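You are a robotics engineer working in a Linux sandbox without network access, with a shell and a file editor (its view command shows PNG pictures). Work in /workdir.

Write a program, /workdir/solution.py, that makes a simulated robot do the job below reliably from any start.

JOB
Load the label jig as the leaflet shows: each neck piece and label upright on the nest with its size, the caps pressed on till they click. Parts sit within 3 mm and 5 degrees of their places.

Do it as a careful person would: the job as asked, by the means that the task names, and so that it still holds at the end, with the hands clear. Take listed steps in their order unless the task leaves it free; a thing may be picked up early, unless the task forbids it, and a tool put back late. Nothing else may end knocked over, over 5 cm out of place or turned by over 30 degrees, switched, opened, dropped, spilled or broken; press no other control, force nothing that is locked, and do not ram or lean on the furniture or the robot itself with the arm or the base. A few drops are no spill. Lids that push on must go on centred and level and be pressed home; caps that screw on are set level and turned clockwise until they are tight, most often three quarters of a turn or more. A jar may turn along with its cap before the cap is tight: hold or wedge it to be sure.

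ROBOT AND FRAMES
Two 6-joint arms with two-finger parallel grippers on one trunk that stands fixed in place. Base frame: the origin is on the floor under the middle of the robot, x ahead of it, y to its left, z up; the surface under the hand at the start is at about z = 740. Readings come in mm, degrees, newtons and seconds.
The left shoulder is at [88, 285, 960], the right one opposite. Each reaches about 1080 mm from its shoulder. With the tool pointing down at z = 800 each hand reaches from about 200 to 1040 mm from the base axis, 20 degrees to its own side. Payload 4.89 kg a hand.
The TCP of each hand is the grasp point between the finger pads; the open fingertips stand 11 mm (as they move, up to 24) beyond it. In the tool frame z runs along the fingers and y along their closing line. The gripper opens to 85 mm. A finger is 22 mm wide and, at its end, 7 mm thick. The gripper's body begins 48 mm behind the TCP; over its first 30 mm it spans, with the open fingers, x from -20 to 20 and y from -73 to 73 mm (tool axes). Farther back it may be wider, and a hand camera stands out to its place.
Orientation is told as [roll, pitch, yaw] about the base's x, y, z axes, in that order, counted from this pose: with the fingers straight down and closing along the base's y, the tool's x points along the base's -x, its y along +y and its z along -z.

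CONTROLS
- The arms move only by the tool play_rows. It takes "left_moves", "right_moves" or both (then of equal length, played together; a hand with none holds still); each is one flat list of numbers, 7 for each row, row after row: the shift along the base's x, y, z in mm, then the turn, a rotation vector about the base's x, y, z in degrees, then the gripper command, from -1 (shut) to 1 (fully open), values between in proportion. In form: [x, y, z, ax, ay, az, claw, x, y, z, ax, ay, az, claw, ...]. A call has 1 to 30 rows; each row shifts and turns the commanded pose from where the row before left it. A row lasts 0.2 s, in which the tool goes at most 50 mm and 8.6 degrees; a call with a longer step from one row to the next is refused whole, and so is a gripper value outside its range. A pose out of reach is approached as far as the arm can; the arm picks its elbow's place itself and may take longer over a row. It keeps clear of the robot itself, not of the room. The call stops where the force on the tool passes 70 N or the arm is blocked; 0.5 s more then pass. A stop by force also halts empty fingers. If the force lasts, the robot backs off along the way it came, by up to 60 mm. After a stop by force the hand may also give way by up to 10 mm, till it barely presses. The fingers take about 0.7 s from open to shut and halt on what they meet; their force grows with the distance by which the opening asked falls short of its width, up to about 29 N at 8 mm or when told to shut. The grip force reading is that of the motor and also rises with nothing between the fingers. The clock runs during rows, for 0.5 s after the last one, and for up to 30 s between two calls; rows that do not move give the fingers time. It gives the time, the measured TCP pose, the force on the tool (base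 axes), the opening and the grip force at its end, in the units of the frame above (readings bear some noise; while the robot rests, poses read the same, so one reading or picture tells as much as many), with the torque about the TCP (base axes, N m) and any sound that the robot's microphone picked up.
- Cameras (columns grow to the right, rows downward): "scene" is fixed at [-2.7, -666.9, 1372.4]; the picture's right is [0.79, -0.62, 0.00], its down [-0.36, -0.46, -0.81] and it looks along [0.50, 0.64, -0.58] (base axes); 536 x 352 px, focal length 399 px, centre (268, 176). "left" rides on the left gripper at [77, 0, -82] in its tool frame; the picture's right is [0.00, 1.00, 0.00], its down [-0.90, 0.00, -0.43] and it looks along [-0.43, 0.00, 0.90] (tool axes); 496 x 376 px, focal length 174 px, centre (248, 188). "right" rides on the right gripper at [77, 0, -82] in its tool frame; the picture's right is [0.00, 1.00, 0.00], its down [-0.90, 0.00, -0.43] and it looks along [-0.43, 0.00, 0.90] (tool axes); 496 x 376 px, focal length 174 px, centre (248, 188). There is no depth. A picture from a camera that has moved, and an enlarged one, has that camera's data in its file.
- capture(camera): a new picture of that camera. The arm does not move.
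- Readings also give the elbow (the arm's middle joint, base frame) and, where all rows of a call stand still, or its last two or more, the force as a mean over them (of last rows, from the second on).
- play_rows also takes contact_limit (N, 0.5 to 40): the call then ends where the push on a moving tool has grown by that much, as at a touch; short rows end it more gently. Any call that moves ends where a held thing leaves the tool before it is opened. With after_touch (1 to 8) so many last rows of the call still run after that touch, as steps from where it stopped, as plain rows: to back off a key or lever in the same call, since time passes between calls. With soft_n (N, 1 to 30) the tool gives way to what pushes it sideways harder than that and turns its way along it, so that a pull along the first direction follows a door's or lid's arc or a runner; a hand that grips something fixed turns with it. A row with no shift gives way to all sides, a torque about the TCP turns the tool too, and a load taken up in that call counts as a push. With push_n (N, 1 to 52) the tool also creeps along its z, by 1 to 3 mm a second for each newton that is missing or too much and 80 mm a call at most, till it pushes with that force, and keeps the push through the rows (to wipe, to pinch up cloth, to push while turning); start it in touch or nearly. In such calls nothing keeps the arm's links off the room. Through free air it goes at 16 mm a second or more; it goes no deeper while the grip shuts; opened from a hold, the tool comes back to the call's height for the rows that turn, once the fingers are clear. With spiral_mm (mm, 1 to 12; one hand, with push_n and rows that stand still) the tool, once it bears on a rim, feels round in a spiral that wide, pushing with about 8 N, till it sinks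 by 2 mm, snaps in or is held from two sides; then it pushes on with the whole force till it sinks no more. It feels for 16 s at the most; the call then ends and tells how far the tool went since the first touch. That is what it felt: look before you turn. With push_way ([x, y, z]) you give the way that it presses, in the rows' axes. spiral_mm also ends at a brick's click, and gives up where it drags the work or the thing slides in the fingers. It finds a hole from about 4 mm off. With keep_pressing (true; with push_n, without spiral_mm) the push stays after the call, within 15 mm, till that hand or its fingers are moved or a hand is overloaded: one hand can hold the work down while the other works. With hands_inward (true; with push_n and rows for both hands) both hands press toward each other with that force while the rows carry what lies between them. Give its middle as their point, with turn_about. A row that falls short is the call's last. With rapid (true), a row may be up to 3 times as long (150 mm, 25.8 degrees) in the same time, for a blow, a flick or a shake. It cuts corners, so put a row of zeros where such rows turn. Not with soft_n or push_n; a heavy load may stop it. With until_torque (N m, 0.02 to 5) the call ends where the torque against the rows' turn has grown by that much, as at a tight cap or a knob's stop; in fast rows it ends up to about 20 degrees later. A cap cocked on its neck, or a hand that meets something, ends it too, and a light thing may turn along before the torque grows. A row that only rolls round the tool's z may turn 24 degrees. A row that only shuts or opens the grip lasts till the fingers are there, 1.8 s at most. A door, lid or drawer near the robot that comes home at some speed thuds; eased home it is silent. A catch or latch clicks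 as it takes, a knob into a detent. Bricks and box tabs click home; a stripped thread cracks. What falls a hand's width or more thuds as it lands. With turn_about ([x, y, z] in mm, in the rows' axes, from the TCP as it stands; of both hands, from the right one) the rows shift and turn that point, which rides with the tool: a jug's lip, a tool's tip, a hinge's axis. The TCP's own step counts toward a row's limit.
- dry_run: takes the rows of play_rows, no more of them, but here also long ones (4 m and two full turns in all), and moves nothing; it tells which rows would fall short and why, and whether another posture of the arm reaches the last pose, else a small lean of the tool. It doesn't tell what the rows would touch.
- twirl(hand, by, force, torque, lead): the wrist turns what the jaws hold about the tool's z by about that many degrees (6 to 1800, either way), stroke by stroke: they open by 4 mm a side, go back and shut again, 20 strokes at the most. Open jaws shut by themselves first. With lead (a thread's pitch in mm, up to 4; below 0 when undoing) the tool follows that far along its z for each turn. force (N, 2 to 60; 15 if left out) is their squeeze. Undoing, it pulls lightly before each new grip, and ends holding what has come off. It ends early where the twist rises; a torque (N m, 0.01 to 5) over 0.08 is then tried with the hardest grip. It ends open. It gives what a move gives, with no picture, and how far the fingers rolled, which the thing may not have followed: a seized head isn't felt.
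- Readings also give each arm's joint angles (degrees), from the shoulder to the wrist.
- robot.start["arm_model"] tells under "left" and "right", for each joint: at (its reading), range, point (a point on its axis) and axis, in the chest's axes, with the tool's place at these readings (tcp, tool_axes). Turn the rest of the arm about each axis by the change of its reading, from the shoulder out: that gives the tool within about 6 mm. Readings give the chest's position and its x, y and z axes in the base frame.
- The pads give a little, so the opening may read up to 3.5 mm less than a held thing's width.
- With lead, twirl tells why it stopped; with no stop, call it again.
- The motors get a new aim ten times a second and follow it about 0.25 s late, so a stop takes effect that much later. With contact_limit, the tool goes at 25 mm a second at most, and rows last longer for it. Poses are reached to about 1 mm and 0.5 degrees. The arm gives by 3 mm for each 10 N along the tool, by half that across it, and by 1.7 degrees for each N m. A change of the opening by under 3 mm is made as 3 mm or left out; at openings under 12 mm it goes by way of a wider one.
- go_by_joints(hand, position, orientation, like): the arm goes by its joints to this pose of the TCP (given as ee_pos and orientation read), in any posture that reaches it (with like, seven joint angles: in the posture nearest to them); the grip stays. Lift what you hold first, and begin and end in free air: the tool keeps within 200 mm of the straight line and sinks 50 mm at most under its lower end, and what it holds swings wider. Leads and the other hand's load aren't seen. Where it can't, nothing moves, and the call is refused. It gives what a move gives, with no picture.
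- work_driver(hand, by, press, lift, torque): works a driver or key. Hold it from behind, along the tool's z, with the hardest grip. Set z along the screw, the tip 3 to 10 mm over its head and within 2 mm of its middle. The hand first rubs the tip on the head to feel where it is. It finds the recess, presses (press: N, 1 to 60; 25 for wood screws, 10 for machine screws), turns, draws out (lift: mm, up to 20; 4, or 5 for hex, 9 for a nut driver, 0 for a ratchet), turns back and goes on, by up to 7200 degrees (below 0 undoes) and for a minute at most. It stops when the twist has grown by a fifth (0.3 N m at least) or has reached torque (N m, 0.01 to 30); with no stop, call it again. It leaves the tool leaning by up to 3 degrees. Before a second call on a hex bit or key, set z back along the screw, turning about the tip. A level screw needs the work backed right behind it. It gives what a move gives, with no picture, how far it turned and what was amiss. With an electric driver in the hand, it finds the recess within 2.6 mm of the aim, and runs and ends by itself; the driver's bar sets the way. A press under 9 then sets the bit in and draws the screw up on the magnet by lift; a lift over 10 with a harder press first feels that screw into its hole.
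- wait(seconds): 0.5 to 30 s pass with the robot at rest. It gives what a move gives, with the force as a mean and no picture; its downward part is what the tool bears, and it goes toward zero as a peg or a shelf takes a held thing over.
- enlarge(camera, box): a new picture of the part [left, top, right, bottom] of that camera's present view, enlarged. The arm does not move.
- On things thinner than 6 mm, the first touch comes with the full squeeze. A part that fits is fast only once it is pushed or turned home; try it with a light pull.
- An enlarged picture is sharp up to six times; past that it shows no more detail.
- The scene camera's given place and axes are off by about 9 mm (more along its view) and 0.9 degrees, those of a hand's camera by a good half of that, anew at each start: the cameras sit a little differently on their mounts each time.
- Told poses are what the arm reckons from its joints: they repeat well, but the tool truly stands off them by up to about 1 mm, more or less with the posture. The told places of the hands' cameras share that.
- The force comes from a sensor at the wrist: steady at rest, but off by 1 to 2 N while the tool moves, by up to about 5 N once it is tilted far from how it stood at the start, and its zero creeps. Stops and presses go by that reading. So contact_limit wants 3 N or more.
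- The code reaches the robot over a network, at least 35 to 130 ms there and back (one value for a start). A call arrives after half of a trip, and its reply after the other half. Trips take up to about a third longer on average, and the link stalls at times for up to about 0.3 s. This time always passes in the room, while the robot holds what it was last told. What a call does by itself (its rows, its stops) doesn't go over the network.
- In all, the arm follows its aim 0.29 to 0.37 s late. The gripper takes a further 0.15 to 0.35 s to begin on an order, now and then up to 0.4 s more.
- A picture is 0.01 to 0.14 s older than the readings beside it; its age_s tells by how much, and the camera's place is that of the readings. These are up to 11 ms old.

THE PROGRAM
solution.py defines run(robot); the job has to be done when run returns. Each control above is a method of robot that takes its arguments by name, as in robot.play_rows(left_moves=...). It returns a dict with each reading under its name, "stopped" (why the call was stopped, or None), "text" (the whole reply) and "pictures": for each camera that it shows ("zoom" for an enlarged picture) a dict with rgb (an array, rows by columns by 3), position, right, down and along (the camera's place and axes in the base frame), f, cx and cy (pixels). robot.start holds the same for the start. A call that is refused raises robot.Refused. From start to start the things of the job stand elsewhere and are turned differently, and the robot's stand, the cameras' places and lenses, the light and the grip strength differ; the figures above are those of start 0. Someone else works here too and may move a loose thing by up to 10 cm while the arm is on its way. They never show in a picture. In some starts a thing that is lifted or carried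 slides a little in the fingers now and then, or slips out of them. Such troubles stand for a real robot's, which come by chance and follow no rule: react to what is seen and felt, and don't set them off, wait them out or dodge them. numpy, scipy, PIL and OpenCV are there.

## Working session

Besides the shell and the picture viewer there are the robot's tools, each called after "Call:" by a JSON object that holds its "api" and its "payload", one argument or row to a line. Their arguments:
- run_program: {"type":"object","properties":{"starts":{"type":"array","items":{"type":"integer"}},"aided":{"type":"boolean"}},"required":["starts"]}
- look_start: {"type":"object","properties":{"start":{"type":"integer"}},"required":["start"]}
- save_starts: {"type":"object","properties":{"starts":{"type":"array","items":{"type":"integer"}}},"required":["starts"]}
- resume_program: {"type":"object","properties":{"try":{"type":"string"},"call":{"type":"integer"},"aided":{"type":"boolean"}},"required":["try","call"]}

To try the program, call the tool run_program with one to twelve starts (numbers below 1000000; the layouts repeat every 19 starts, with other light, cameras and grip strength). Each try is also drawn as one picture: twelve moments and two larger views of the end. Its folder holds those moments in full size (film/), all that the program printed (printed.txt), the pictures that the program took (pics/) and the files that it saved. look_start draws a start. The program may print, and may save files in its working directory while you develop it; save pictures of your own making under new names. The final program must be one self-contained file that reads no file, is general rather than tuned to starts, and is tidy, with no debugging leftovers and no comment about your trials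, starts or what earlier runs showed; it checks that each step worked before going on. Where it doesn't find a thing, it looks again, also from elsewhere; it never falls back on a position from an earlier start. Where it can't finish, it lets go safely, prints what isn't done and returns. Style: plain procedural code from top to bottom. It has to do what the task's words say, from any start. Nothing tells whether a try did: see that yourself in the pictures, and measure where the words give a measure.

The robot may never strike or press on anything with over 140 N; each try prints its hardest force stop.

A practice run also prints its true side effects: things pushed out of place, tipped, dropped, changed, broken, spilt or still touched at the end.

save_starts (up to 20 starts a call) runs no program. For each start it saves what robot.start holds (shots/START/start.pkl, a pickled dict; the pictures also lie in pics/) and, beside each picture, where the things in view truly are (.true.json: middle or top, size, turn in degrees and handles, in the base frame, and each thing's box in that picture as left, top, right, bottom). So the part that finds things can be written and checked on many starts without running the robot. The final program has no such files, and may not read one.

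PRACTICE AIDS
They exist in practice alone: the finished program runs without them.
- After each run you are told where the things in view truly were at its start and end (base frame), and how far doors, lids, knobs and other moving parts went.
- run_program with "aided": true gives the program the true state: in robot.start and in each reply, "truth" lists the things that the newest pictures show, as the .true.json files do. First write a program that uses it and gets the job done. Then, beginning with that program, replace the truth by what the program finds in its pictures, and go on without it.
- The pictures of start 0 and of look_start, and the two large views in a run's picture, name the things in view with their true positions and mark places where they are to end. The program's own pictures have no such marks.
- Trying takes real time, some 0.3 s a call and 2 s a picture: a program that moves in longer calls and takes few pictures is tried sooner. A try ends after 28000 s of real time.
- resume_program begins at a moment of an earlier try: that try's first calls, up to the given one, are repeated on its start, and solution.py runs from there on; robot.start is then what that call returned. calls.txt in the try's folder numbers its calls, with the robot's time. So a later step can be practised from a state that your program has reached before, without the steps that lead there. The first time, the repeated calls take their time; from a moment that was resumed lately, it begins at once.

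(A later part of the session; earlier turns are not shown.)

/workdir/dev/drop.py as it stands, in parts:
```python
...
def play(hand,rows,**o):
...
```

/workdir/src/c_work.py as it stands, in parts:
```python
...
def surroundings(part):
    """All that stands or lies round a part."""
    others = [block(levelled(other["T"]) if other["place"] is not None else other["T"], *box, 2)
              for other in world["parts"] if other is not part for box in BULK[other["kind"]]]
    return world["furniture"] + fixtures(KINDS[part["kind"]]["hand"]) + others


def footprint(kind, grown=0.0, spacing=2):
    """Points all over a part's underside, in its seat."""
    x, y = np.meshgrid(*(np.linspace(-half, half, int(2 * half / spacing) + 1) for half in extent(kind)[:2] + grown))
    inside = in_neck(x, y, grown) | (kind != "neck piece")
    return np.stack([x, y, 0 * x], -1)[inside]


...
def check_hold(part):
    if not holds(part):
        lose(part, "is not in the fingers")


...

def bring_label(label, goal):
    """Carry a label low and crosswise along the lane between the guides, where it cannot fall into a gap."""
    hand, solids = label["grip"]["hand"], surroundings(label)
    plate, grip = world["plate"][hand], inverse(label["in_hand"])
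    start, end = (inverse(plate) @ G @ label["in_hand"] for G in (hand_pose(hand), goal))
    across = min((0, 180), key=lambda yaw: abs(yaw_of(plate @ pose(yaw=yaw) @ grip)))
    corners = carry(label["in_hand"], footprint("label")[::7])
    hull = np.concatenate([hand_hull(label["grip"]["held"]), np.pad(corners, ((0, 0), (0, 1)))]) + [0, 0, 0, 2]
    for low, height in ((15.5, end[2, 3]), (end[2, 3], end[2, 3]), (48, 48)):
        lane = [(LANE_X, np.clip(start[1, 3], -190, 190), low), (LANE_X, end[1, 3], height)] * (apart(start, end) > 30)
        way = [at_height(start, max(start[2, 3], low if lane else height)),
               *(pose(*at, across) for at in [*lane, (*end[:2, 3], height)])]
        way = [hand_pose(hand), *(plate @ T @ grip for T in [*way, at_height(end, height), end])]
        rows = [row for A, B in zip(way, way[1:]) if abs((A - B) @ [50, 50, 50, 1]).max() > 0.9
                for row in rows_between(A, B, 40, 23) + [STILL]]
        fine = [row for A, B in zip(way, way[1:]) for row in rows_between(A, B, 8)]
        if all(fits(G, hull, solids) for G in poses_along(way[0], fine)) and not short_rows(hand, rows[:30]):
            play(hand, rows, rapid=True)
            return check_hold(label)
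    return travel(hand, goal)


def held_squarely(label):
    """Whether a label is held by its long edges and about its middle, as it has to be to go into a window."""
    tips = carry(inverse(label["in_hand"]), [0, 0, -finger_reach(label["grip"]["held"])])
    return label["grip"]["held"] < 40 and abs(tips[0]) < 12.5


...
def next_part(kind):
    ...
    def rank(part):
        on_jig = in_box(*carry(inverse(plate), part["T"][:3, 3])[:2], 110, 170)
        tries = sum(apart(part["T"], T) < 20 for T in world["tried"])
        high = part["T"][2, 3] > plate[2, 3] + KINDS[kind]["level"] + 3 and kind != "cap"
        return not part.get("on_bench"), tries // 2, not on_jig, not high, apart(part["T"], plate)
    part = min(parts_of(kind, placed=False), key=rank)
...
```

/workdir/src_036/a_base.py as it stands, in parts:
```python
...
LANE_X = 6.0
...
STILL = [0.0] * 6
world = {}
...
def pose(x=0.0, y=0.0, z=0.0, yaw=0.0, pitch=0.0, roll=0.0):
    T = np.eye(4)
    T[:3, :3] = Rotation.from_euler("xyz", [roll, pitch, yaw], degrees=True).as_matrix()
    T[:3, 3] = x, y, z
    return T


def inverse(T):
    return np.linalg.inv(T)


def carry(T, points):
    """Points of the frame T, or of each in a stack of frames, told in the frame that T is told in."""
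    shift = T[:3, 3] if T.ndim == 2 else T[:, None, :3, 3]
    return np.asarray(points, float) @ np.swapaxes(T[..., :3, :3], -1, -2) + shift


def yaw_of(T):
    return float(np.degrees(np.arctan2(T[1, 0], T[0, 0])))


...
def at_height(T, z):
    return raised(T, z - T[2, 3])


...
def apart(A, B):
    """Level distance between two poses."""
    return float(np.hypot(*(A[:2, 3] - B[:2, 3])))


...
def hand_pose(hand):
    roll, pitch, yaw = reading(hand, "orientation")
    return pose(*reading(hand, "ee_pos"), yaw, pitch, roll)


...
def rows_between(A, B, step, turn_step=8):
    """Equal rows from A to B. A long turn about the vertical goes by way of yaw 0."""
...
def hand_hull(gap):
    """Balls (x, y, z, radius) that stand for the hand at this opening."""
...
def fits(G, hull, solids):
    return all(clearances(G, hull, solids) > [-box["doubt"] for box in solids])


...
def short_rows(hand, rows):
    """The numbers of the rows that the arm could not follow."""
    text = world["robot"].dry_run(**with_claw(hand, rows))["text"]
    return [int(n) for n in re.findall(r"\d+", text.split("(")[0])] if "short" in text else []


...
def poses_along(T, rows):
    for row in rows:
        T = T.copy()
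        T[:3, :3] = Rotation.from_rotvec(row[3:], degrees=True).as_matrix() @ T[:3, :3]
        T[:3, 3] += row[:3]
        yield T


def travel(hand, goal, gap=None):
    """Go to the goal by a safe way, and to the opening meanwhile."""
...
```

```bash
cd /workdir && python3 - <<'E'
f='src/c_work.py'; s=open(f).read()
def rep(a,b):
    global s
    assert s.count(a)==1,(s.count(a),a); s=s.replace(a,b)
a=s.index('def bring_label'); b=s.index('def held_squarely')
s=s[:a]+'''def bring_label(label, goal):
    """Carry a label low and crosswise along the lane between the guides, where it cannot fall into a gap."""
    hand, solids = label["grip"]["hand"], surroundings(label)
    plate, grip = world["plate"][hand], inverse(label["in_hand"])
    start, end = (inverse(plate) @ G @ label["in_hand"] for G in (hand_pose(hand), goal))
    across = min((0, 180), key=lambda yaw: abs(yaw_of(plate @ pose(yaw=yaw) @ grip)))
    lane = [(LANE_X, np.clip(T[1, 3], -190, 190)) for T in (start, end)] + [end[:2, 3]]
    if apart(start, end) < 30 or max(start[1, 3], end[1, 3]) < -170:
        lane = []
    corners = carry(label["in_hand"], footprint("label")[::7])
    hull = np.concatenate([hand_hull(label["grip"]["held"]), np.pad(corners, ((0, 0), (0, 1)))]) + [0, 0, 0, 4.5]
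    for height in np.maximum((21, 32, 48), end[2, 3]):
        way = [at_height(start, max(start[2, 3], height)), *(pose(*at, height, across) for at in lane),
               at_height(end, height), end]
        way = [hand_pose(hand), *(plate @ T @ grip for T in way)]
        legs = [rows_between(A, B, 40, 23) + [STILL] for A, B in zip(way, way[1:])]
        fine = [row for A, B in zip(way, way[1:]) for row in rows_between(A, B, 6)]
        rows = [row for leg in legs if np.abs(np.sum(leg, 0)).max() > 0.9 for row in leg]
        if all(fits(G, hull, solids) for G in poses_along(way[0], fine)) and not short_rows(hand, rows[:30]):
            play(hand, rows, rapid=True)
            return check_hold(label)
    return travel(hand, goal)


'''+s[b:]
rep("tries // 2, not on_jig","tries // 4, not on_jig")
open(f,'w').write(s)
E
grep -n "rise(hand, 13" src/c_work.py
```

```text
331:        rise(hand, 13 if kind == "label" else HOVER)
```

```bash
cd /workdir && sed -i 's/for row in leg\]$/for row in leg] or [STILL]/' src/c_work.py && grep -n "or \[STILL\]" src/c_work.py && ./build.sh dev/log.py; cat dev/sum.py
```

```text
396:        rows = [row for leg in legs if np.abs(np.sum(leg, 0)).max() > 0.9 for row in leg] or [STILL]
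# usage: sum.py run-prefix : short digest of the logs
import sys,glob,re
for d in sorted(glob.glob(f'/workdir/runs/{sys.argv[1]}*')):
    L=open(d+'/log.txt').read().split('\n'); print('##',d.split('/')[-1],L[-2][:7])
    for i,l in enumerate(L):
        f=l.split()
        odd='TROUBLE' in l or 'left the tool' in l or 'jig not' in l or ('play' in l and 'push_n' not in l)
        if 'measure_in_hand' in l and '| d' in l:
            d=list(map(float,l.split('| d')[1].split('|')[0].split())); s=float(f[-1])
            odd|=max(map(abs,d[:3]))>2.2 or max(map(abs,d[3:]))>2.5 or s<.7
        if 'fit confirm' in l:
            d=list(map(float,l.split('| d')[1].split('|')[0].split())); s=float(f[-1])
            odd|=(d[0]**2+d[1]**2)**.5>1.5 or abs(d[2])>1.5 or max(map(abs,d[3:]))>2.2 or s<.62
        if 'look_again' in l and '| d' in l: odd|=float(f[-1])<.7
        if len(f)>1 and f[1]=='lower': odd|=abs(float(l.split('->')[1].split()[0]))>2.1
        if "push_n': 40" in l or "push_n': 51" in l: odd=True
        if odd: print(l[:165])
```

Call:
{"api": "run_program", "payload": {
  "starts": [19,21,24,28,29,31,32,35,36,37,45,52]
}}

```text
start 19: the program ran to its end; ended at 694 s after 874 calls; force stops 0; side effects: none; picture: runs/038_start19/film.png
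truly, at the start (base frame, mm): label jig plate middle [445.0, 50.0, 757.0], turned -90.0 degrees; silicone pad middle [368.0, 414.0, 752.0], turned -90.0 degrees; small neck piece middle [535.0, 277.0, 756.0], turned -90.0 degrees; small neck label middle [385.0, -147.0, 755.0], turned -90.0 degrees; silicone pad middle [368.0, 276.0, 752.0], turned -90.0 degrees; medium neck piece middle [452.0, 277.0, 756.0], turned -90.0 degrees; medium neck label middle [525.0, -147.0, 755.0], turned -90.0 degrees; silicone pad middle [282.0, 414.0, 752.0], turned -90.0 degrees; large neck piece middle [535.0, 413.0, 756.0], turned -90.0 degrees; large neck label middle [315.0, -147.0, 755.0], turned -90.0 degrees; silicone pad middle [259.0, 276.0, 752.0], turned 116.0 degrees; extra large neck piece middle [452.0, 413.0, 756.0], turned -90.0 degrees; extra large neck label middle [455.0, -147.0, 755.0], turned -90.0 degrees; window guide middle [407.0, -289.0, 765.0], turned -178.0 degrees; window guide middle [410.0, -350.0, 765.0], turned 0.0 degrees; clamp cap middle [593.0, -169.0, 749.0], turned 46.0 degrees
truly, at the end (base frame, mm): label jig plate middle [445.0, 50.0, 757.0], turned -90.0 degrees; silicone pad middle [497.0, 110.0, 756.0], turned -90.0 degrees; small neck piece middle [497.0, 110.0, 761.0], turned -91.0 degrees; small neck label middle [496.0, 110.0, 762.0], turned -90.0 degrees; silicone pad middle [497.0, -10.0, 756.0], turned -90.0 degrees; medium neck piece middle [498.0, -10.0, 761.0], turned -90.0 degrees; medium neck label middle [496.0, -10.0, 762.0], turned -90.0 degrees; silicone pad middle [407.0, 110.0, 756.0], turned -90.0 degrees; large neck piece middle [407.0, 110.0, 761.0], turned -90.0 degrees; large neck label middle [407.0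, 111.0, 762.0], turned -90.0 degrees; silicone pad middle [407.0, -10.0, 756.0], turned 90.0 degrees; extra large neck piece middle [407.0, -10.0, 761.0], turned -90.0 degrees; extra large neck label middle [406.0, -10.0, 762.0], turned -90.0 degrees; window guide middle [496.0, 50.0, 772.0], turned -90.0 degrees; window guide middle [406.0, 50.0, 772.0], turned -90.0 degrees; clamp cap middle [406.0, 174.0, 773.0], turned -132.0 degrees
Trying again: the left hand stopped on its way (stopped in row 7 (left hand): the held thing left the tool; the commanded pose is now the measured one).
Trying again: the fingers met something beside the cap.
Trying again: the fingers met something beside the cap.
Trying again: the fingers met something beside the cap.
Trying again: a cap is not where it was.
solution.py:843: RuntimeWarning: divide by zero encountered in scalar divide
  contrasts.append(1 - np.percentile(value[radius < 3.3], 30) / np.percentile(value[abs(radius - 6) < 1], 30))
The jig is loaded.

start 21: the program ran to its end; ended at 532 s after 558 calls; force stops 0; side effects: none; picture: runs/038_start21/film.png
truly, at the start (base frame, mm): label jig plate middle [445.0, -150.0, 757.0], turned -90.0 degrees; silicone pad middle [368.0, 214.0, 752.0], turned -90.0 degrees; small neck piece middle [535.0, 77.0, 756.0], turned -90.0 degrees; small neck label middle [385.0, -347.0, 755.0], turned -90.0 degrees; silicone pad middle [368.0, 76.0, 752.0], turned -90.0 degrees; medium neck piece middle [452.0, 77.0, 756.0], turned -90.0 degrees; medium neck label middle [525.0, -347.0, 755.0], turned -90.0 degrees; silicone pad middle [248.0, 249.0, 752.0], turned -90.0 degrees; large neck piece middle [535.0, 213.0, 756.0], turned -90.0 degrees;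 large neck label middle [315.0, -347.0, 755.0], turned -90.0 degrees; silicone pad middle [282.0, 76.0, 752.0], turned -90.0 degrees; extra large neck piece middle [452.0, 213.0, 756.0], turned -90.0 degrees; extra large neck label middle [455.0, -347.0, 755.0], turned -90.0 degrees; window guide middle [410.0, -475.0, 765.0], turned 0.0 degrees; window guide middle [410.0, -550.0, 765.0], turned 0.0 degrees; clamp cap middle [570.0, -372.0, 756.0], turned 49.0 degrees
truly, at the end (base frame, mm): label jig plate middle [445.0, -150.0, 757.0], turned -90.0 degrees; silicone pad middle [497.0, -90.0, 756.0], turned -90.0 degrees; small neck piece middle [496.0, -90.0, 761.0], turned -91.0 degrees; small neck label middle [495.0, -89.0, 762.0], turned -88.0 degrees; silicone pad middle [497.0, -210.0, 756.0], turned -90.0 degrees; medium neck piece middle [497.0, -210.0, 761.0], turned -90.0 degrees; medium neck label middle [496.0, -209.0, 762.0], turned -90.0 degrees; silicone pad middle [407.0, -90.0, 756.0], turned -90.0 degrees; large neck piece middle [407.0, -89.0, 761.0], turned -91.0 degrees; large neck label middle [407.0, -90.0, 762.0], turned -90.0 degrees; silicone pad middle [407.0, -210.0, 756.0], turned -90.0 degrees; extra large neck piece middle [408.0, -209.0, 761.0], turned -90.0 degrees; extra large neck label middle [406.0, -210.0, 762.0], turned -89.0 degrees; window guide middle [496.0, -149.0, 772.0], turned 90.0 degrees; window guide middle [407.0, -149.0, 772.0], turned 90.0 degrees; clamp cap middle [406.0, -26.0, 773.0], turned 49.0 degrees
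The jig is loaded.

start 24: the program ran to its end; ended at 706 s after 794 calls; force stops 0; side effects: none; picture: runs/038_start24/film.png
truly, at the start (base frame, mm): label jig plate middle [495.0, -50.0, 757.0], turned -90.0 degrees; silicone pad middle [412.0, 313.0, 752.0], turned -89.0 degrees; small neck piece middle [582.0, 180.0, 756.0], turned -89.0 degrees; small neck label middle [435.0, -247.0, 755.0], turned -90.0 degrees; silicone pad middle [415.0, 175.0, 752.0], turned -89.0 degrees; medium neck piece middle [499.0, 178.0, 756.0], turned -89.0 degrees; medium neck label middle [575.0, -247.0, 755.0], turned -90.0 degrees; silicone pad middle [326.0, 312.0, 752.0], turned -89.0 degrees; large neck piece middle [579.0, 316.0, 756.0], turned -89.0 degrees; large neck label middle [365.0, -247.0, 755.0], turned -90.0 degrees; silicone pad middle [329.0, 174.0, 752.0], turned -89.0 degrees; extra large neck piece middle [496.0, 314.0, 756.0], turned -89.0 degrees; extra large neck label middle [505.0, -247.0, 755.0], turned -90.0 degrees; window guide middle [460.0, -375.0, 765.0], turned 0.0 degrees; window guide middle [460.0, -450.0, 765.0], turned 0.0 degrees; clamp cap middle [647.0, -332.0, 748.0], turned 40.0 degrees
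truly, at the end (base frame, mm): label jig plate middle [495.0, -50.0, 757.0], turned -90.0 degrees; silicone pad middle [547.0, 11.0, 756.0], turned -90.0 degrees; small neck piece middle [547.0, 10.0, 761.0], turned -90.0 degrees; small neck label middle [545.0, 10.0, 762.0], turned -90.0 degrees; silicone pad middle [547.0, -109.0, 756.0], turned -90.0 degrees; medium neck piece middle [549.0, -110.0, 761.0], turned -90.0 degrees; medium neck label middle [547.0, -110.0, 762.0], turned -89.0 degrees; silicone pad middle [458.0, 10.0, 756.0], turned -90.0 degrees; large neck piece middle [457.0, 10.0, 761.0], turned -90.0 degrees; large neck label middle [456.0, 10.0, 762.0], turned -90.0 degrees; silicone pad middle [457.0, -110.0, 756.0], turned -90.0 degrees; extra large neck piece middle [459.0, -110.0, 761.0], turned -90.0 degrees; extra large neck label middle [456.0, -110.0, 762.0], turned -91.0 degrees; window guide middle [546.0, -50.0, 772.0], turned -90.0 degrees; window guide middle [456.0, -50.0, 772.0], turned -90.0 degrees; clamp cap middle [456.0, -174.0, 773.0], turned 41.0 degrees
Trying again: a pad is not in the fingers.
Trying again: the neck piece does not sit true.
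Trying again: the neck piece does not sit true.
Trying again: the neck piece does not sit true.
Trying again: a label is not in the fingers.
The jig is loaded.

start 28: the program ran to its end; ended at 610 s after 651 calls; force stops 0; side effects: none; picture: runs/038_start28/film.png
truly, at the start (base frame, mm): label jig plate middle [495.0, 0.0, 757.0], turned -90.0 degrees; silicone pad middle [418.0, 364.0, 752.0], turned -90.0 degrees; small neck piece middle [585.0, 227.0, 756.0], turned -90.0 degrees; small neck label middle [435.0, -197.0, 755.0], turned -90.0 degrees; silicone pad middle [418.0, 226.0, 752.0], turned -90.0 degrees; medium neck piece middle [502.0, 227.0, 756.0], turned -90.0 degrees; medium neck label middle [575.0, -197.0, 755.0], turned -90.0 degrees; silicone pad middle [294.0, 388.0, 752.0], turned -83.0 degrees; large neck piece middle [585.0, 363.0, 756.0], turned -90.0 degrees; large neck label middle [365.0, -197.0, 755.0], turned -90.0 degrees; silicone pad middle [332.0, 226.0, 752.0], turned -90.0 degrees; extra large neck piece middle [502.0, 363.0, 756.0], turned -90.0 degrees; extra large neck label middle [505.0, -197.0, 755.0], turned -90.0 degrees; window guide middle [460.0, -325.0, 765.0], turned 0.0 degrees; window guide middle [460.0, -400.0, 765.0], turned 0.0 degrees; clamp cap middle [575.0, -276.0, 756.0], turned 100.0 degrees
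truly, at the end (base frame, mm): label jig plate middle [495.0, 0.0, 757.0], turned -90.0 degrees; silicone pad middle [547.0, 60.0, 756.0], turned -90.0 degrees; small neck piece middle [547.0, 60.0, 761.0], turned -90.0 degrees; small neck label middle [547.0, 60.0, 762.0], turned -90.0 degrees; silicone pad middle [547.0, -60.0, 756.0], turned -90.0 degrees; medium neck piece middle [546.0, -60.0, 761.0], turned -90.0 degrees; medium neck label middle [546.0, -60.0, 762.0], turned -90.0 degrees; silicone pad middle [457.0, 60.0, 756.0], turned -90.0 degrees; large neck piece middle [456.0, 60.0, 761.0], turned -90.0 degrees; large neck label middle [456.0, 60.0, 762.0], turned -90.0 degrees; silicone pad middle [457.0, -60.0, 756.0], turned -90.0 degrees; extra large neck piece middle [456.0, -60.0, 761.0], turned -90.0 degrees; extra large neck label middle [456.0, -60.0, 762.0], turned -90.0 degrees; window guide middle [547.0, 0.0, 772.0], turned -90.0 degrees; window guide middle [456.0, 1.0, 772.0], turned 90.0 degrees; clamp cap middle [456.0, -124.0, 773.0], turned 100.0 degrees
Trying again: a pad is not where it was.
Trying again: the neck piece does not sit true.
The jig is loaded.

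start 29: the program ran to its end; ended at 639 s after 582 calls; force stops 0; side effects: none; picture: runs/038_start29/film.png
truly, at the start (base frame, mm): label jig plate middle [595.0, 0.0, 757.0], turned -90.0 degrees; silicone pad middle [528.0, 356.0, 752.0], turned 88.0 degrees; small neck piece middle [685.0, 227.0, 756.0], turned -90.0 degrees; small neck label middle [535.0, -197.0, 755.0], turned -90.0 degrees; silicone pad middle [518.0, 226.0, 752.0], turned -90.0 degrees; medium neck piece middle [602.0, 227.0, 756.0], turned -90.0 degrees; medium neck label middle [675.0, -197.0, 755.0], turned -90.0 degrees; silicone pad middle [431.0, 397.0, 752.0], turned 105.0 degrees; large neck piece middle [685.0, 363.0, 756.0], turned -90.0 degrees; large neck label middle [465.0, -197.0, 755.0], turned -90.0 degrees; silicone pad middle [390.0, 210.0, 751.0], turned 85.0 degrees; extra large neck piece middle [602.0, 363.0, 756.0], turned -90.0 degrees; extra large neck label middle [605.0, -197.0, 755.0], turned -90.0 degrees; window guide middle [560.0, -325.0, 765.0], turned 0.0 degrees; window guide middle [560.0, -400.0, 765.0], turned 0.0 degrees; clamp cap middle [640.0, -264.0, 756.0], turned -90.0 degrees
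truly, at the end (base frame, mm): label jig plate middle [595.0, 0.0, 757.0], turned -90.0 degrees; silicone pad middle [647.0, 61.0, 756.0], turned 90.0 degrees; small neck piece middle [646.0, 59.0, 761.0], turned -90.0 degrees; small neck label middle [647.0, 60.0, 762.0], turned -90.0 degrees; silicone pad middle [647.0, -60.0, 756.0], turned -90.0 degrees; medium neck piece middle [647.0, -60.0, 761.0], turned -90.0 degrees; medium neck label middle [646.0, -61.0, 762.0], turned -91.0 degrees; silicone pad middle [558.0, 60.0, 756.0], turned 90.0 degrees; large neck piece middle [557.0, 60.0, 761.0], turned -90.0 degrees; large neck label middle [557.0, 60.0, 762.0], turned -91.0 degrees; silicone pad middle [557.0, -60.0, 756.0], turned 90.0 degrees; extra large neck piece middle [556.0, -60.0, 761.0], turned -90.0 degrees; extra large neck label middle [556.0, -60.0, 762.0], turned -90.0 degrees; window guide middle [645.0, 0.0, 772.0], turned 90.0 degrees; window guide middle [557.0, 1.0, 772.0], turned 90.0 degrees; clamp cap middle [556.0, 124.0, 773.0], turned -90.0 degrees
The jig is loaded.

start 31: the program ran to its end; ended at 583 s after 539 calls; force stops 0; side effects: none; picture: runs/038_start31/film.png
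truly, at the start (base frame, mm): label jig plate middle [545.0, -150.0, 757.0], turned -90.0 degrees; silicone pad middle [468.0, 214.0, 752.0], turned -90.0 degrees; small neck piece middle [635.0, 77.0, 756.0], turned -90.0 degrees; small neck label middle [485.0, -347.0, 755.0], turned -90.0 degrees; silicone pad middle [468.0, 76.0, 752.0], turned -90.0 degrees; medium neck piece middle [552.0, 77.0, 756.0], turned -90.0 degrees; medium neck label middle [625.0, -347.0, 755.0], turned -90.0 degrees; silicone pad middle [363.0, 261.0, 752.0], turned 163.0 degrees; large neck piece middle [635.0, 213.0, 756.0], turned -90.0 degrees; large neck label middle [415.0, -347.0, 755.0], turned -90.0 degrees; silicone pad middle [365.0, 131.0, 752.0], turned -93.0 degrees; extra large neck piece middle [552.0, 213.0, 756.0], turned -90.0 degrees; extra large neck label middle [555.0, -347.0, 755.0], turned -90.0 degrees; window guide middle [510.0, -475.0, 765.0], turned 0.0 degrees; window guide middle [510.0, -550.0, 765.0], turned 0.0 degrees; clamp cap middle [635.0, -412.0, 756.0], turned -96.0 degrees
truly, at the end (base frame, mm): label jig plate middle [545.0, -150.0, 757.0], turned -90.0 degrees; silicone pad middle [598.0, -90.0, 756.0], turned -90.0 degrees; small neck piece middle [597.0, -91.0, 761.0], turned -90.0 degrees; small neck label middle [597.0, -90.0, 762.0], turned -89.0 degrees; silicone pad middle [597.0, -210.0, 756.0], turned -90.0 degrees; medium neck piece middle [596.0, -210.0, 761.0], turned -90.0 degrees; medium neck label middle [597.0, -210.0, 762.0], turned -89.0 degrees; silicone pad middle [508.0, -90.0, 756.0], turned 90.0 degrees; large neck piece middle [507.0, -90.0, 761.0], turned -90.0 degrees; large neck label middle [506.0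, -90.0, 762.0], turned -89.0 degrees; silicone pad middle [508.0, -210.0, 756.0], turned -90.0 degrees; extra large neck piece middle [507.0, -210.0, 761.0], turned -90.0 degrees; extra large neck label middle [506.0, -210.0, 762.0], turned -89.0 degrees; window guide middle [596.0, -150.0, 772.0], turned 90.0 degrees; window guide middle [507.0, -149.0, 772.0], turned -90.0 degrees; clamp cap middle [506.0, -274.0, 773.0], turned -96.0 degrees
The jig is loaded.

start 32: the program ran to its end; ended at 628 s after 645 calls; force stops 0; side effects: none; picture: runs/038_start32/film.png
truly, at the start (base frame, mm): label jig plate middle [445.0, -50.0, 757.0], turned -90.0 degrees; silicone pad middle [368.0, 314.0, 752.0], turned -90.0 degrees; small neck piece middle [535.0, 177.0, 756.0], turned -90.0 degrees; small neck label middle [385.0, -247.0, 755.0], turned -90.0 degrees; silicone pad middle [368.0, 176.0, 752.0], turned -90.0 degrees; medium neck piece middle [452.0, 177.0, 756.0], turned -90.0 degrees; medium neck label middle [525.0, -247.0, 755.0], turned -90.0 degrees; silicone pad middle [257.0, 346.0, 752.0], turned -179.0 degrees; large neck piece middle [535.0, 313.0, 756.0], turned -90.0 degrees; large neck label middle [315.0, -247.0, 755.0], turned -90.0 degrees; silicone pad middle [281.0, 204.0, 752.0], turned 79.0 degrees; extra large neck piece middle [452.0, 313.0, 756.0], turned -90.0 degrees; extra large neck label middle [455.0, -247.0, 755.0], turned -90.0 degrees; window guide middle [410.0, -375.0, 765.0], turned 0.0 degrees; window guide middle [410.0, -450.0, 765.0], turned 0.0 degrees; clamp cap middle [571.0, -379.0, 756.0], turned 111.0 degrees
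truly, at the end (base frame, mm): label jig plate middle [445.0, -50.0, 757.0], turned -90.0 degrees; silicone pad middle [498.0, 10.0, 756.0], turned -90.0 degrees; small neck piece middle [498.0, 11.0, 761.0], turned -90.0 degrees; small neck label middle [497.0, 10.0, 762.0], turned -88.0 degrees; silicone pad middle [497.0, -110.0, 756.0], turned -90.0 degrees; medium neck piece middle [498.0, -110.0, 761.0], turned -91.0 degrees; medium neck label middle [496.0, -110.0, 762.0], turned -88.0 degrees; silicone pad middle [408.0, 10.0, 756.0], turned -90.0 degrees; large neck piece middle [407.0, 10.0, 761.0], turned -90.0 degrees; large neck label middle [406.0, 9.0, 762.0], turned -89.0 degrees; silicone pad middle [407.0, -110.0, 756.0], turned 90.0 degrees; extra large neck piece middle [408.0, -110.0, 761.0], turned -90.0 degrees; extra large neck label middle [406.0, -111.0, 762.0], turned -89.0 degrees; window guide middle [496.0, -50.0, 772.0], turned 90.0 degrees; window guide middle [406.0, -50.0, 772.0], turned -90.0 degrees; clamp cap middle [406.0, -174.0, 773.0], turned 111.0 degrees
The jig is loaded.

start 35: the program ran to its end; ended at 656 s after 652 calls; force stops 0; side effects: none; picture: runs/038_start35/film.png
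truly, at the start (base frame, mm): label jig plate middle [445.0, -100.0, 757.0], turned -90.0 degrees; silicone pad middle [368.0, 264.0, 752.0], turned -90.0 degrees; small neck piece middle [535.0, 127.0, 756.0], turned -90.0 degrees; small neck label middle [379.0, -294.0, 755.0], turned -90.0 degrees; silicone pad middle [368.0, 126.0, 752.0], turned -90.0 degrees; medium neck piece middle [452.0, 127.0, 756.0], turned -90.0 degrees; medium neck label middle [519.0, -294.0, 755.0], turned -90.0 degrees; silicone pad middle [275.0, 324.0, 752.0], turned 108.0 degrees; large neck piece middle [535.0, 263.0, 756.0], turned -90.0 degrees; large neck label middle [309.0, -294.0, 755.0], turned -90.0 degrees; silicone pad middle [282.0, 126.0, 752.0], turned -90.0 degrees; extra large neck piece middle [452.0, 263.0, 756.0], turned -90.0 degrees; extra large neck label middle [449.0, -294.0, 755.0], turned -90.0 degrees; window guide middle [404.0, -422.0, 765.0], turned 0.0 degrees; window guide middle [403.0, -497.0, 765.0], turned 0.0 degrees; clamp cap middle [591.0, -392.0, 748.0], turned -122.0 degrees
truly, at the end (base frame, mm): label jig plate middle [445.0, -100.0, 757.0], turned -90.0 degrees; silicone pad middle [497.0, -40.0, 756.0], turned -90.0 degrees; small neck piece middle [496.0, -40.0, 761.0], turned -90.0 degrees; small neck label middle [496.0, -39.0, 762.0], turned -90.0 degrees; silicone pad middle [497.0, -160.0, 756.0], turned -90.0 degrees; medium neck piece middle [497.0, -159.0, 761.0], turned -90.0 degrees; medium neck label middle [497.0, -159.0, 762.0], turned -91.0 degrees; silicone pad middle [407.0, -39.0, 756.0], turned 90.0 degrees; large neck piece middle [407.0, -40.0, 761.0], turned -90.0 degrees; large neck label middle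 [407.0, -39.0, 762.0], turned -91.0 degrees; silicone pad middle [408.0, -160.0, 756.0], turned -90.0 degrees; extra large neck piece middle [407.0, -160.0, 761.0], turned -90.0 degrees; extra large neck label middle [406.0, -160.0, 762.0], turned -90.0 degrees; window guide middle [496.0, -99.0, 772.0], turned 90.0 degrees; window guide middle [406.0, -100.0, 772.0], turned 90.0 degrees; clamp cap middle [406.0, -224.0, 773.0], turned -122.0 degrees
Trying again: a label is not in the fingers.
The jig is loaded.

start 36: the program ran to its end; ended at 916 s after 964 calls; force stops 0; side effects: lj label l is still touched; picture: runs/038_start36/film.png
truly, at the start (base frame, mm): label jig plate middle [495.0, -50.0, 757.0], turned -90.0 degrees; silicone pad middle [418.0, 314.0, 752.0], turned -90.0 degrees; small neck piece middle [585.0, 177.0, 756.0], turned -90.0 degrees; small neck label middle [435.0, -247.0, 755.0], turned -90.0 degrees; silicone pad middle [418.0, 176.0, 752.0], turned -90.0 degrees; medium neck piece middle [502.0, 177.0, 756.0], turned -90.0 degrees; medium neck label middle [575.0, -247.0, 755.0], turned -90.0 degrees; silicone pad middle [313.0, 298.0, 752.0], turned -54.0 degrees; large neck piece middle [585.0, 313.0, 756.0], turned -90.0 degrees; large neck label middle [365.0, -247.0, 755.0], turned -90.0 degrees; silicone pad middle [314.0, 159.0, 752.0], turned -78.0 degrees; extra large neck piece middle [502.0, 313.0, 756.0], turned -90.0 degrees; extra large neck label middle [505.0, -247.0, 755.0], turned -90.0 degrees; window guide middle [460.0, -375.0, 765.0], turned 0.0 degrees; window guide middle [460.0, -450.0, 765.0], turned 0.0 degrees; clamp cap middle [595.0, -308.0, 756.0], turned -139.0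 degrees
truly, at the end (base frame, mm): label jig plate middle [495.0, -50.0, 757.0], turned -90.0 degrees; silicone pad middle [547.0, 10.0, 756.0], turned -90.0 degrees; small neck piece middle [547.0, 9.0, 761.0], turned -90.0 degrees; small neck label middle [546.0, 10.0, 762.0], turned -90.0 degrees; silicone pad middle [547.0, -110.0, 756.0], turned -89.0 degrees; medium neck piece middle [546.0, -110.0, 761.0], turned -89.0 degrees; medium neck label middle [547.0, -110.0, 762.0], turned -90.0 degrees; silicone pad middle [457.0, 10.0, 756.0], turned -90.0 degrees; large neck piece middle [458.0, 10.0, 761.0], turned -90.0 degrees; large neck label middle [440.0, -408.0, 993.0], turned -90.0 degrees; silicone pad middle [457.0, -110.0, 756.0], turned -90.0 degrees; extra large neck piece middle [457.0, -110.0, 761.0], turned -90.0 degrees; extra large neck label middle [456.0, -111.0, 762.0], turned -88.0 degrees; window guide middle [547.0, -51.0, 772.0], turned 90.0 degrees; window guide middle [455.0, -50.0, 772.0], turned -90.0 degrees; clamp cap middle [456.0, 74.0, 773.0], turned -139.0 degrees
Trying again: the neck piece does not sit true.
Trying again: the neck piece does not sit true.
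Trying again: a guide is not where it was.
Trying again: a cap is not where it was.
Trying again: a label is not in the fingers.
Trying again: the label does not sit true.
Trying again: a label is not where it was.
Trying again: no loose label was found.
Trying again: no loose label was found.
Stopped: not every label could be loaded.
Not done: labels.

start 37: the program ran to its end; ended at 536 s after 549 calls; force stops 0; side effects: none; picture: runs/038_start37/film.png
truly, at the start (base frame, mm): label jig plate middle [445.0, -50.0, 757.0], turned -90.0 degrees; silicone pad middle [368.0, 314.0, 752.0], turned -90.0 degrees; small neck piece middle [535.0, 177.0, 756.0], turned -90.0 degrees; small neck label middle [385.0, -247.0, 755.0], turned -90.0 degrees; silicone pad middle [368.0, 176.0, 752.0], turned -90.0 degrees; medium neck piece middle [452.0, 177.0, 756.0], turned -90.0 degrees; medium neck label middle [525.0, -247.0, 755.0], turned -90.0 degrees; large neck piece middle [535.0, 313.0, 756.0], turned -90.0 degrees; large neck label middle [315.0, -247.0, 755.0], turned -90.0 degrees; silicone pad middle [277.0, 158.0, 752.0], turned -87.0 degrees; extra large neck piece middle [452.0, 313.0, 756.0], turned -90.0 degrees; extra large neck label middle [455.0, -247.0, 755.0], turned -90.0 degrees; window guide middle [410.0, -375.0, 765.0], turned 0.0 degrees; window guide middle [410.0, -450.0, 765.0], turned 0.0 degrees; clamp cap middle [573.0, -340.0, 756.0], turned -64.0 degrees; clamp cap middle [420.0, -314.0, 756.0], turned -90.0 degrees
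truly, at the end (base frame, mm): label jig plate middle [445.0, -50.0, 757.0], turned -90.0 degrees; silicone pad middle [407.0, 10.0, 756.0], turned -90.0 degrees; small neck piece middle [496.0, 10.0, 761.0], turned -91.0 degrees; small neck label middle [495.0, 10.0, 762.0], turned -91.0 degrees; silicone pad middle [497.0, -110.0, 756.0], turned -90.0 degrees; medium neck piece middle [496.0, -110.0, 761.0], turned -90.0 degrees; medium neck label middle [496.0, -110.0, 762.0], turned -90.0 degrees; silicone pad middle [497.0, 10.0, 756.0], turned 90.0 degrees; large neck piece middle [407.0, 10.0, 761.0], turned -90.0 degrees; large neck label middle [405.0, 10.0, 762.0], turned -91.0 degrees; silicone pad middle [407.0, -110.0, 756.0], turned -90.0 degrees; extra large neck piece middle [406.0, -110.0, 761.0], turned -90.0 degrees; extra large neck label middle [406.0, -111.0, 762.0], turned -90.0 degrees; window guide middle [496.0, -51.0, 772.0], turned -90.0 degrees; window guide middle [406.0, -49.0, 772.0], turned 90.0 degrees; clamp cap middle [406.0, -174.0, 773.0], turned -64.0 degrees
The jig is loaded.

start 45: the program ran to its end; ended at 757 s after 850 calls; force stops 0; side effects: none; picture: runs/038_start45/film.png
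truly, at the start (base frame, mm): label jig plate middle [545.0, -100.0, 757.0], turned -90.0 degrees; silicone pad middle [468.0, 264.0, 752.0], turned -90.0 degrees; small neck piece middle [635.0, 127.0, 756.0], turned -90.0 degrees; small neck label middle [485.0, -297.0, 755.0], turned -90.0 degrees; silicone pad middle [468.0, 126.0, 752.0], turned -90.0 degrees; medium neck piece middle [552.0, 127.0, 756.0], turned -90.0 degrees; medium neck label middle [625.0, -297.0, 755.0], turned -90.0 degrees; silicone pad middle [358.0, 284.0, 752.0], turned 30.0 degrees; large neck piece middle [635.0, 263.0, 756.0], turned -90.0 degrees; large neck label middle [415.0, -297.0, 755.0], turned -90.0 degrees; silicone pad middle [382.0, 126.0, 752.0], turned -90.0 degrees; extra large neck piece middle [552.0, 263.0, 756.0], turned -90.0 degrees; extra large neck label middle [555.0, -297.0, 755.0], turned -90.0 degrees; window guide middle [510.0, -425.0, 765.0], turned 0.0 degrees; window guide middle [510.0, -500.0, 765.0], turned 0.0 degrees; clamp cap middle [685.0, -397.0, 748.0], turned -8.0 degrees
truly, at the end (base frame, mm): label jig plate middle [545.0, -100.0, 757.0], turned -90.0 degrees; silicone pad middle [597.0, -40.0, 756.0], turned -90.0 degrees; small neck piece middle [597.0, -40.0, 761.0], turned -90.0 degrees; small neck label middle [596.0, -40.0, 762.0], turned -91.0 degrees; silicone pad middle [597.0, -160.0, 756.0], turned -90.0 degrees; medium neck piece middle [597.0, -160.0, 761.0], turned -89.0 degrees; medium neck label middle [596.0, -160.0, 762.0], turned -92.0 degrees; silicone pad middle [508.0, -40.0, 756.0], turned 90.0 degrees; large neck piece middle [507.0, -40.0, 761.0], turned -90.0 degrees; large neck label middle [507.0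, -40.0, 762.0], turned -90.0 degrees; silicone pad middle [507.0, -160.0, 756.0], turned -90.0 degrees; extra large neck piece middle [506.0, -160.0, 761.0], turned -89.0 degrees; extra large neck label middle [507.0, -160.0, 762.0], turned -90.0 degrees; window guide middle [596.0, -100.0, 772.0], turned 90.0 degrees; window guide middle [506.0, -99.0, 772.0], turned 90.0 degrees; clamp cap middle [506.0, -224.0, 773.0], turned -9.0 degrees
Trying again: the left hand stopped on its way (stopped in row 11 (left hand): the held thing left the tool; the commanded pose is now the measured one).
Trying again: a guide is not in the fingers.
Trying again: a guide is not in the fingers.
Trying again: a label is not in the fingers.
The jig is loaded.

start 52: the program ran to its end; ended at 703 s after 664 calls; force stops 0; side effects: none; picture: runs/038_start52/film.png
truly, at the start (base frame, mm): label jig plate middle [595.0, 50.0, 757.0], turned -90.0 degrees; silicone pad middle [518.0, 414.0, 752.0], turned -90.0 degrees; small neck piece middle [685.0, 277.0, 756.0], turned -90.0 degrees; small neck label middle [535.0, -147.0, 755.0], turned -90.0 degrees; silicone pad middle [518.0, 276.0, 752.0], turned -90.0 degrees; medium neck piece middle [602.0, 277.0, 756.0], turned -90.0 degrees; medium neck label middle [675.0, -147.0, 755.0], turned -90.0 degrees; silicone pad middle [403.0, 439.0, 752.0], turned 89.0 degrees; large neck piece middle [685.0, 413.0, 756.0], turned -90.0 degrees; large neck label middle [465.0, -147.0, 755.0], turned -90.0 degrees; silicone pad middle [387.0, 259.0, 750.0], turned -84.0 degrees; extra large neck piece middle [602.0, 413.0, 756.0], turned -90.0 degrees; extra large neck label middle [605.0, -147.0, 755.0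], turned -90.0 degrees; window guide middle [560.0, -275.0, 765.0], turned 0.0 degrees; window guide middle [560.0, -350.0, 765.0], turned 0.0 degrees; clamp cap middle [716.0, -229.0, 756.0], turned -111.0 degrees
truly, at the end (base frame, mm): label jig plate middle [595.0, 50.0, 757.0], turned -90.0 degrees; silicone pad middle [647.0, 111.0, 756.0], turned -90.0 degrees; small neck piece middle [647.0, 110.0, 761.0], turned -90.0 degrees; small neck label middle [646.0, 110.0, 762.0], turned -89.0 degrees; silicone pad middle [647.0, -9.0, 756.0], turned -90.0 degrees; medium neck piece middle [646.0, -9.0, 761.0], turned -90.0 degrees; medium neck label middle [646.0, -10.0, 762.0], turned -91.0 degrees; silicone pad middle [556.0, 110.0, 756.0], turned 90.0 degrees; large neck piece middle [557.0, 110.0, 761.0], turned -90.0 degrees; large neck label middle [556.0, 110.0, 762.0], turned -90.0 degrees; silicone pad middle [557.0, -10.0, 756.0], turned -90.0 degrees; extra large neck piece middle [557.0, -10.0, 761.0], turned -90.0 degrees; extra large neck label middle [556.0, -10.0, 762.0], turned -89.0 degrees; window guide middle [646.0, 50.0, 772.0], turned -90.0 degrees; window guide middle [555.0, 50.0, 772.0], turned -90.0 degrees; clamp cap middle [556.0, -74.0, 773.0], turned -111.0 degrees
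The jig is loaded.
```

```bash
cd /workdir; grep -n -A60 "take ('label', 'L')" runs/038_start36/log.txt | grep -v "recognise\|label None\|locate_tray" | cut -c1-210 | head -60
```

```text
394: 767.6 take ('label', 'L') call 789
395- 771.0    fit look_again [200] label L | -130.4 -196.5 2.0 -90.0 0.1 0.2 | d -0.5 0.1 -1.0 0.0 0.1 0.2 | s 1.00
396- 774.2    lower -130.4 -196.5 22.6 90.0 -0.0 0.0 -> 0.4 err -0.1 0.4 0.4 -0.3 -0.0 -0.1 [-0.3, -1.1, 1.8] [0.15, -0.03, 0.02] 
397- 776.0    gap 25.0 27.9 18.6
398- 777.1 put ('label', 'L') 2 call 796
399- 777.1 bring_label ('label', 'L') call 797
400- 779.2    play {'rapid': True} stopped in row 7 (right hand): the held thing left the tool; the commanded pose is now the measured one [] [500.7, -239.6, 794.2] [-0.4, -0.9, 2.1]
401- 779.2 TROUBLE bring_label a label is not in the fingers
402- 779.2 TROUBLE put a label is not in the fingers
403- 779.2 let_go right call 799
404- 780.3    gap 34.0 34.3 0.0
407- 786.8 == load_one label call 809
408- 786.8 survey label call 809
411- 789.0 examine ('label', 'L') call 814
412- 796.0    best [205, 206, 207] label L | -30.2 -191.1 -0.2 -151.1 -6.6 -3.4 | d -0.7 -0.2 -3.1 0.2 -3.6 -5.2 | s 0.98
413: 796.0 take ('label', 'L') call 826
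414- 799.1    fit look_again [208] label L | -30.4 -190.8 -0.1 -151.1 -6.6 -3.4 | d -0.0 -0.4 -0.0 -0.0 -0.0 -0.0 | s 1.00
415- 803.8    lower -27.8 -189.3 19.9 28.9 0.0 0.0 -> -0.6 err -0.6 -0.6 -0.6 -0.0 -0.5 -0.1 [0.0, -0.1, 1.7] [0.02, 0.02, 0.02] 
416- 807.0    gap 25.0 27.9 18.0
417- 808.1 put ('label', 'L') 2 call 834
418- 808.1 bring_label ('label', 'L') call 835
419- 813.2    fit measure_in_hand [210] label L | -39.5 61.9 23.5 -91.6 -3.2 -1.4 | d -1.4 -0.4 0.1 -1.6 -3.1 -1.4 | s 0.83
420- 815.6    lower -40.3 58.4 39.6 92.2 -9.4 -4.9 -> -1.2 err -0.6 -0.2 -1.1 -0.1 -0.1 0.1 [0.2, 0.3, 2.5] [-0.08, 0.07, -0.01] stopped in row 7 (right hand):
421- 817.1    gap 31.200000000000003 31.6 0.0
422- 818.9    gap 34.0 34.3 0.0
423- 820.2 confirm ('label', 'L') 2 call 843
424- 820.2    fit confirm [211] label L | -34.7 55.5 9.5 -89.9 0.1 0.1 | d 4.5 4.3 -0.0 0.1 0.1 0.1 | s 0.50
425- 820.2 TROUBLE confirm the label does not sit true
426- 820.2 let_go right call 844
429- 827.8 == load_one label call 853
430- 827.8 examine ('label', 'L') call 853
431- 833.5    best [214, 215, 216] label L | -34.7 54.2 11.9 -90.0 -0.2 -0.4 | d 1.3 -0.0 2.5 -0.0 -0.3 -0.5 | s 0.50
432- 833.5    best [214, 215, 216] label L | -34.7 54.2 12.0 -89.9 -0.1 -0.5 | d 1.3 -0.0 -5.5 0.0 -0.2 -0.6 | s 0.50
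433- 833.5    best [214, 215, 216] label L | -34.7 54.2 11.9 -90.0 -0.3 -0.3 | d 1.3 -0.0 10.5 -0.0 -0.3 -0.4 | s 0.50
434- 833.5 let_go right call 865
437- 841.9 == load_one label call 874
438- 841.9 survey label call 874
439- 872.7 TROUBLE survey no loose label was found
440- 872.7 let_go right call 914
443- 881.1 == load_one label call 923
444- 881.1 survey label call 923
445- 909.3 TROUBLE survey no loose label was found
446- 909.3 let_go right call 959
447- 916.2 end {'right': (array([ 2. ,  2.8, -0.9, -0.5, -0.6,  0.3]), '494.6 -50.1 752.9 0.0 -0.0 0.0'), 'left': (array([ 1.2, -4.6,  3.2, -0.2,  0. ,  0.6]), '495.4 -50.4 751.6 -0.0 0.0 0.0')}
```

```bash
cd /workdir && grep -B4 -A1 "left the tool" runs/038_start45/log.txt | cut -c1-230 | tail -22; echo; grep -B6 "TROUBLE take the fingers met" runs/038_start19/log.txt | cut -c1-230
```

```text
 141.3 let_go left call 149
--
 299.2 take ('guide', None) call 316
 302.6    fit look_again [96] guide None | -34.1 -399.9 1.1 -179.8 -2.3 -1.8 | d -0.6 -0.2 -1.9 0.4 -1.4 -0.7 | s 0.82
 305.8    lower -34.1 -399.9 34.4 0.2 -0.0 0.0 -> -0.2 err -0.3 0.4 -0.2 -0.1 -0.1 -0.3 [0.3, 0.3, 0.5] [-0.04, 0.04, 0.01] 
 307.2    gap 0.0 14.1 27.6
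 308.7    play {} stopped in row 3 (right hand): the held thing left the tool; the commanded pose is now the measured one [] [510.3, -500.0, 826.5] [0.6, 0.0, -1.3]
 308.7 TROUBLE take a guide is not in the fingers
--
 328.2 take ('guide', None) call 357
 330.1    fit look_again [108] guide None | -34.9 -400.5 2.9 -179.8 -0.0 0.2 | d 0.3 -0.0 -0.1 -0.1 -0.0 -0.0 | s 0.84
 333.2    lower -34.9 -400.5 34.4 0.2 -0.0 0.0 -> -0.2 err -0.2 -0.2 -0.2 0.4 -0.1 0.2 [0.4, 0.3, 0.0] [-0.04, 0.04, 0.01] 
 334.9    gap 0.0 14.1 27.2
 336.4    play {} stopped in row 3 (right hand): the held thing left the tool; the commanded pose is now the measured one [] [509.9, -501.6, 827.0] [0.2, 0.3, -0.7]
 336.4 TROUBLE take a guide is not in the fingers
--
 655.0    lower 80.6 -196.8 22.6 90.0 -0.0 0.0 -> 0.0 err -0.6 -0.1 0.0 0.1 -0.0 -0.1 [-0.3, 0.0, -0.1] [0.0, -0.05, 0.02] 
 656.3    gap 25.0 28.1 18.5
 657.4 put ('label', 'M') 1 call 734
 657.4 bring_label ('label', 'M') call 735
 659.7    play {'rapid': True} stopped in row 8 (right hand): the held thing left the tool; the commanded pose is now the measured one [] [550.7, -266.4, 793.8] [0.2, -0.8, -0.7]
 659.7 TROUBLE bring_label a label is not in the fingers

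 340.9    fit recognise [116] label M | 80.5 -196.6 2.5 -89.9 0.4 -0.3 | d 0.2 -0.1 0.5 0.1 0.6 -0.4 | s 1.00
 340.9 examine ('cap', None) call 374
 348.5    cap [117, 118, 119] 140.2 -217.0 -3.1 -179.9 84.2 -1.0 tilt 96 s 0.87 bore 0.78 0.20
 348.5 take ('cap', None) call 410
 351.5    fit look_again [120] cap None | 140.6 -217.0 -3.4 179.8 84.1 -1.0 | d -0.2 0.0 0.4 -0.0 0.2 -0.4 | s 0.92
 354.2    lower 145.0 -217.8 15.1 -9.7 -0.0 0.0 -> 8.2 err -0.6 -0.5 8.2 -0.1 0.1 -0.2 [0.1, 0.5, 0.4] [-0.06, 0.01, 0.0] stopped in row 10 (right hand)
 354.2 TROUBLE take the fingers met something beside the cap
--
 360.1 == load_one cap call 424
 360.1 examine ('cap', None) call 424
 367.4    cap [123, 124, 125] 140.2 -217.0 -2.8 -179.9 83.9 -1.1 tilt 96 s 0.87 bore 0.76 0.20
 367.4 take ('cap', None) call 460
 370.1    fit look_again [126] cap None | 140.7 -217.2 -3.7 179.1 83.2 -1.2 | d 0.1 -0.2 0.6 -0.0 0.7 0.6 | s 0.99
 372.9    lower 145.1 -218.0 15.1 -10.8 -0.0 0.0 -> 6.9 err 0.3 -0.7 6.9 0.2 -0.0 0.0 [0.2, 0.0, -0.1] [0.0, 0.03, -0.01] stopped in row 11 (right hand)
 372.9 TROUBLE take the fingers met something beside the cap
--
 379.2 == load_one cap call 474
 379.2 examine ('cap', None) call 474
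 386.6    cap [129, 130, 131] 140.1 -217.1 -2.3 -179.9 84.0 -1.1 tilt 96 s 0.87 bore 0.74 0.20
 386.6 take ('cap', None) call 510
 389.0    fit look_again [132] cap None | 140.6 -217.0 -3.1 178.5 82.9 -1.1 | d 0.7 0.1 0.5 -0.0 1.1 0.4 | s 0.94
 391.4    lower 152.8 -219.3 15.1 -10.6 -0.0 0.0 -> 17.4 err -0.1 0.3 17.4 -0.1 -0.0 -0.2 [0.1, 0.5, -0.2] [-0.06, 0.03, 0.0] stopped in row 9 (right hand):
 391.4 TROUBLE take the fingers met something beside the cap
```

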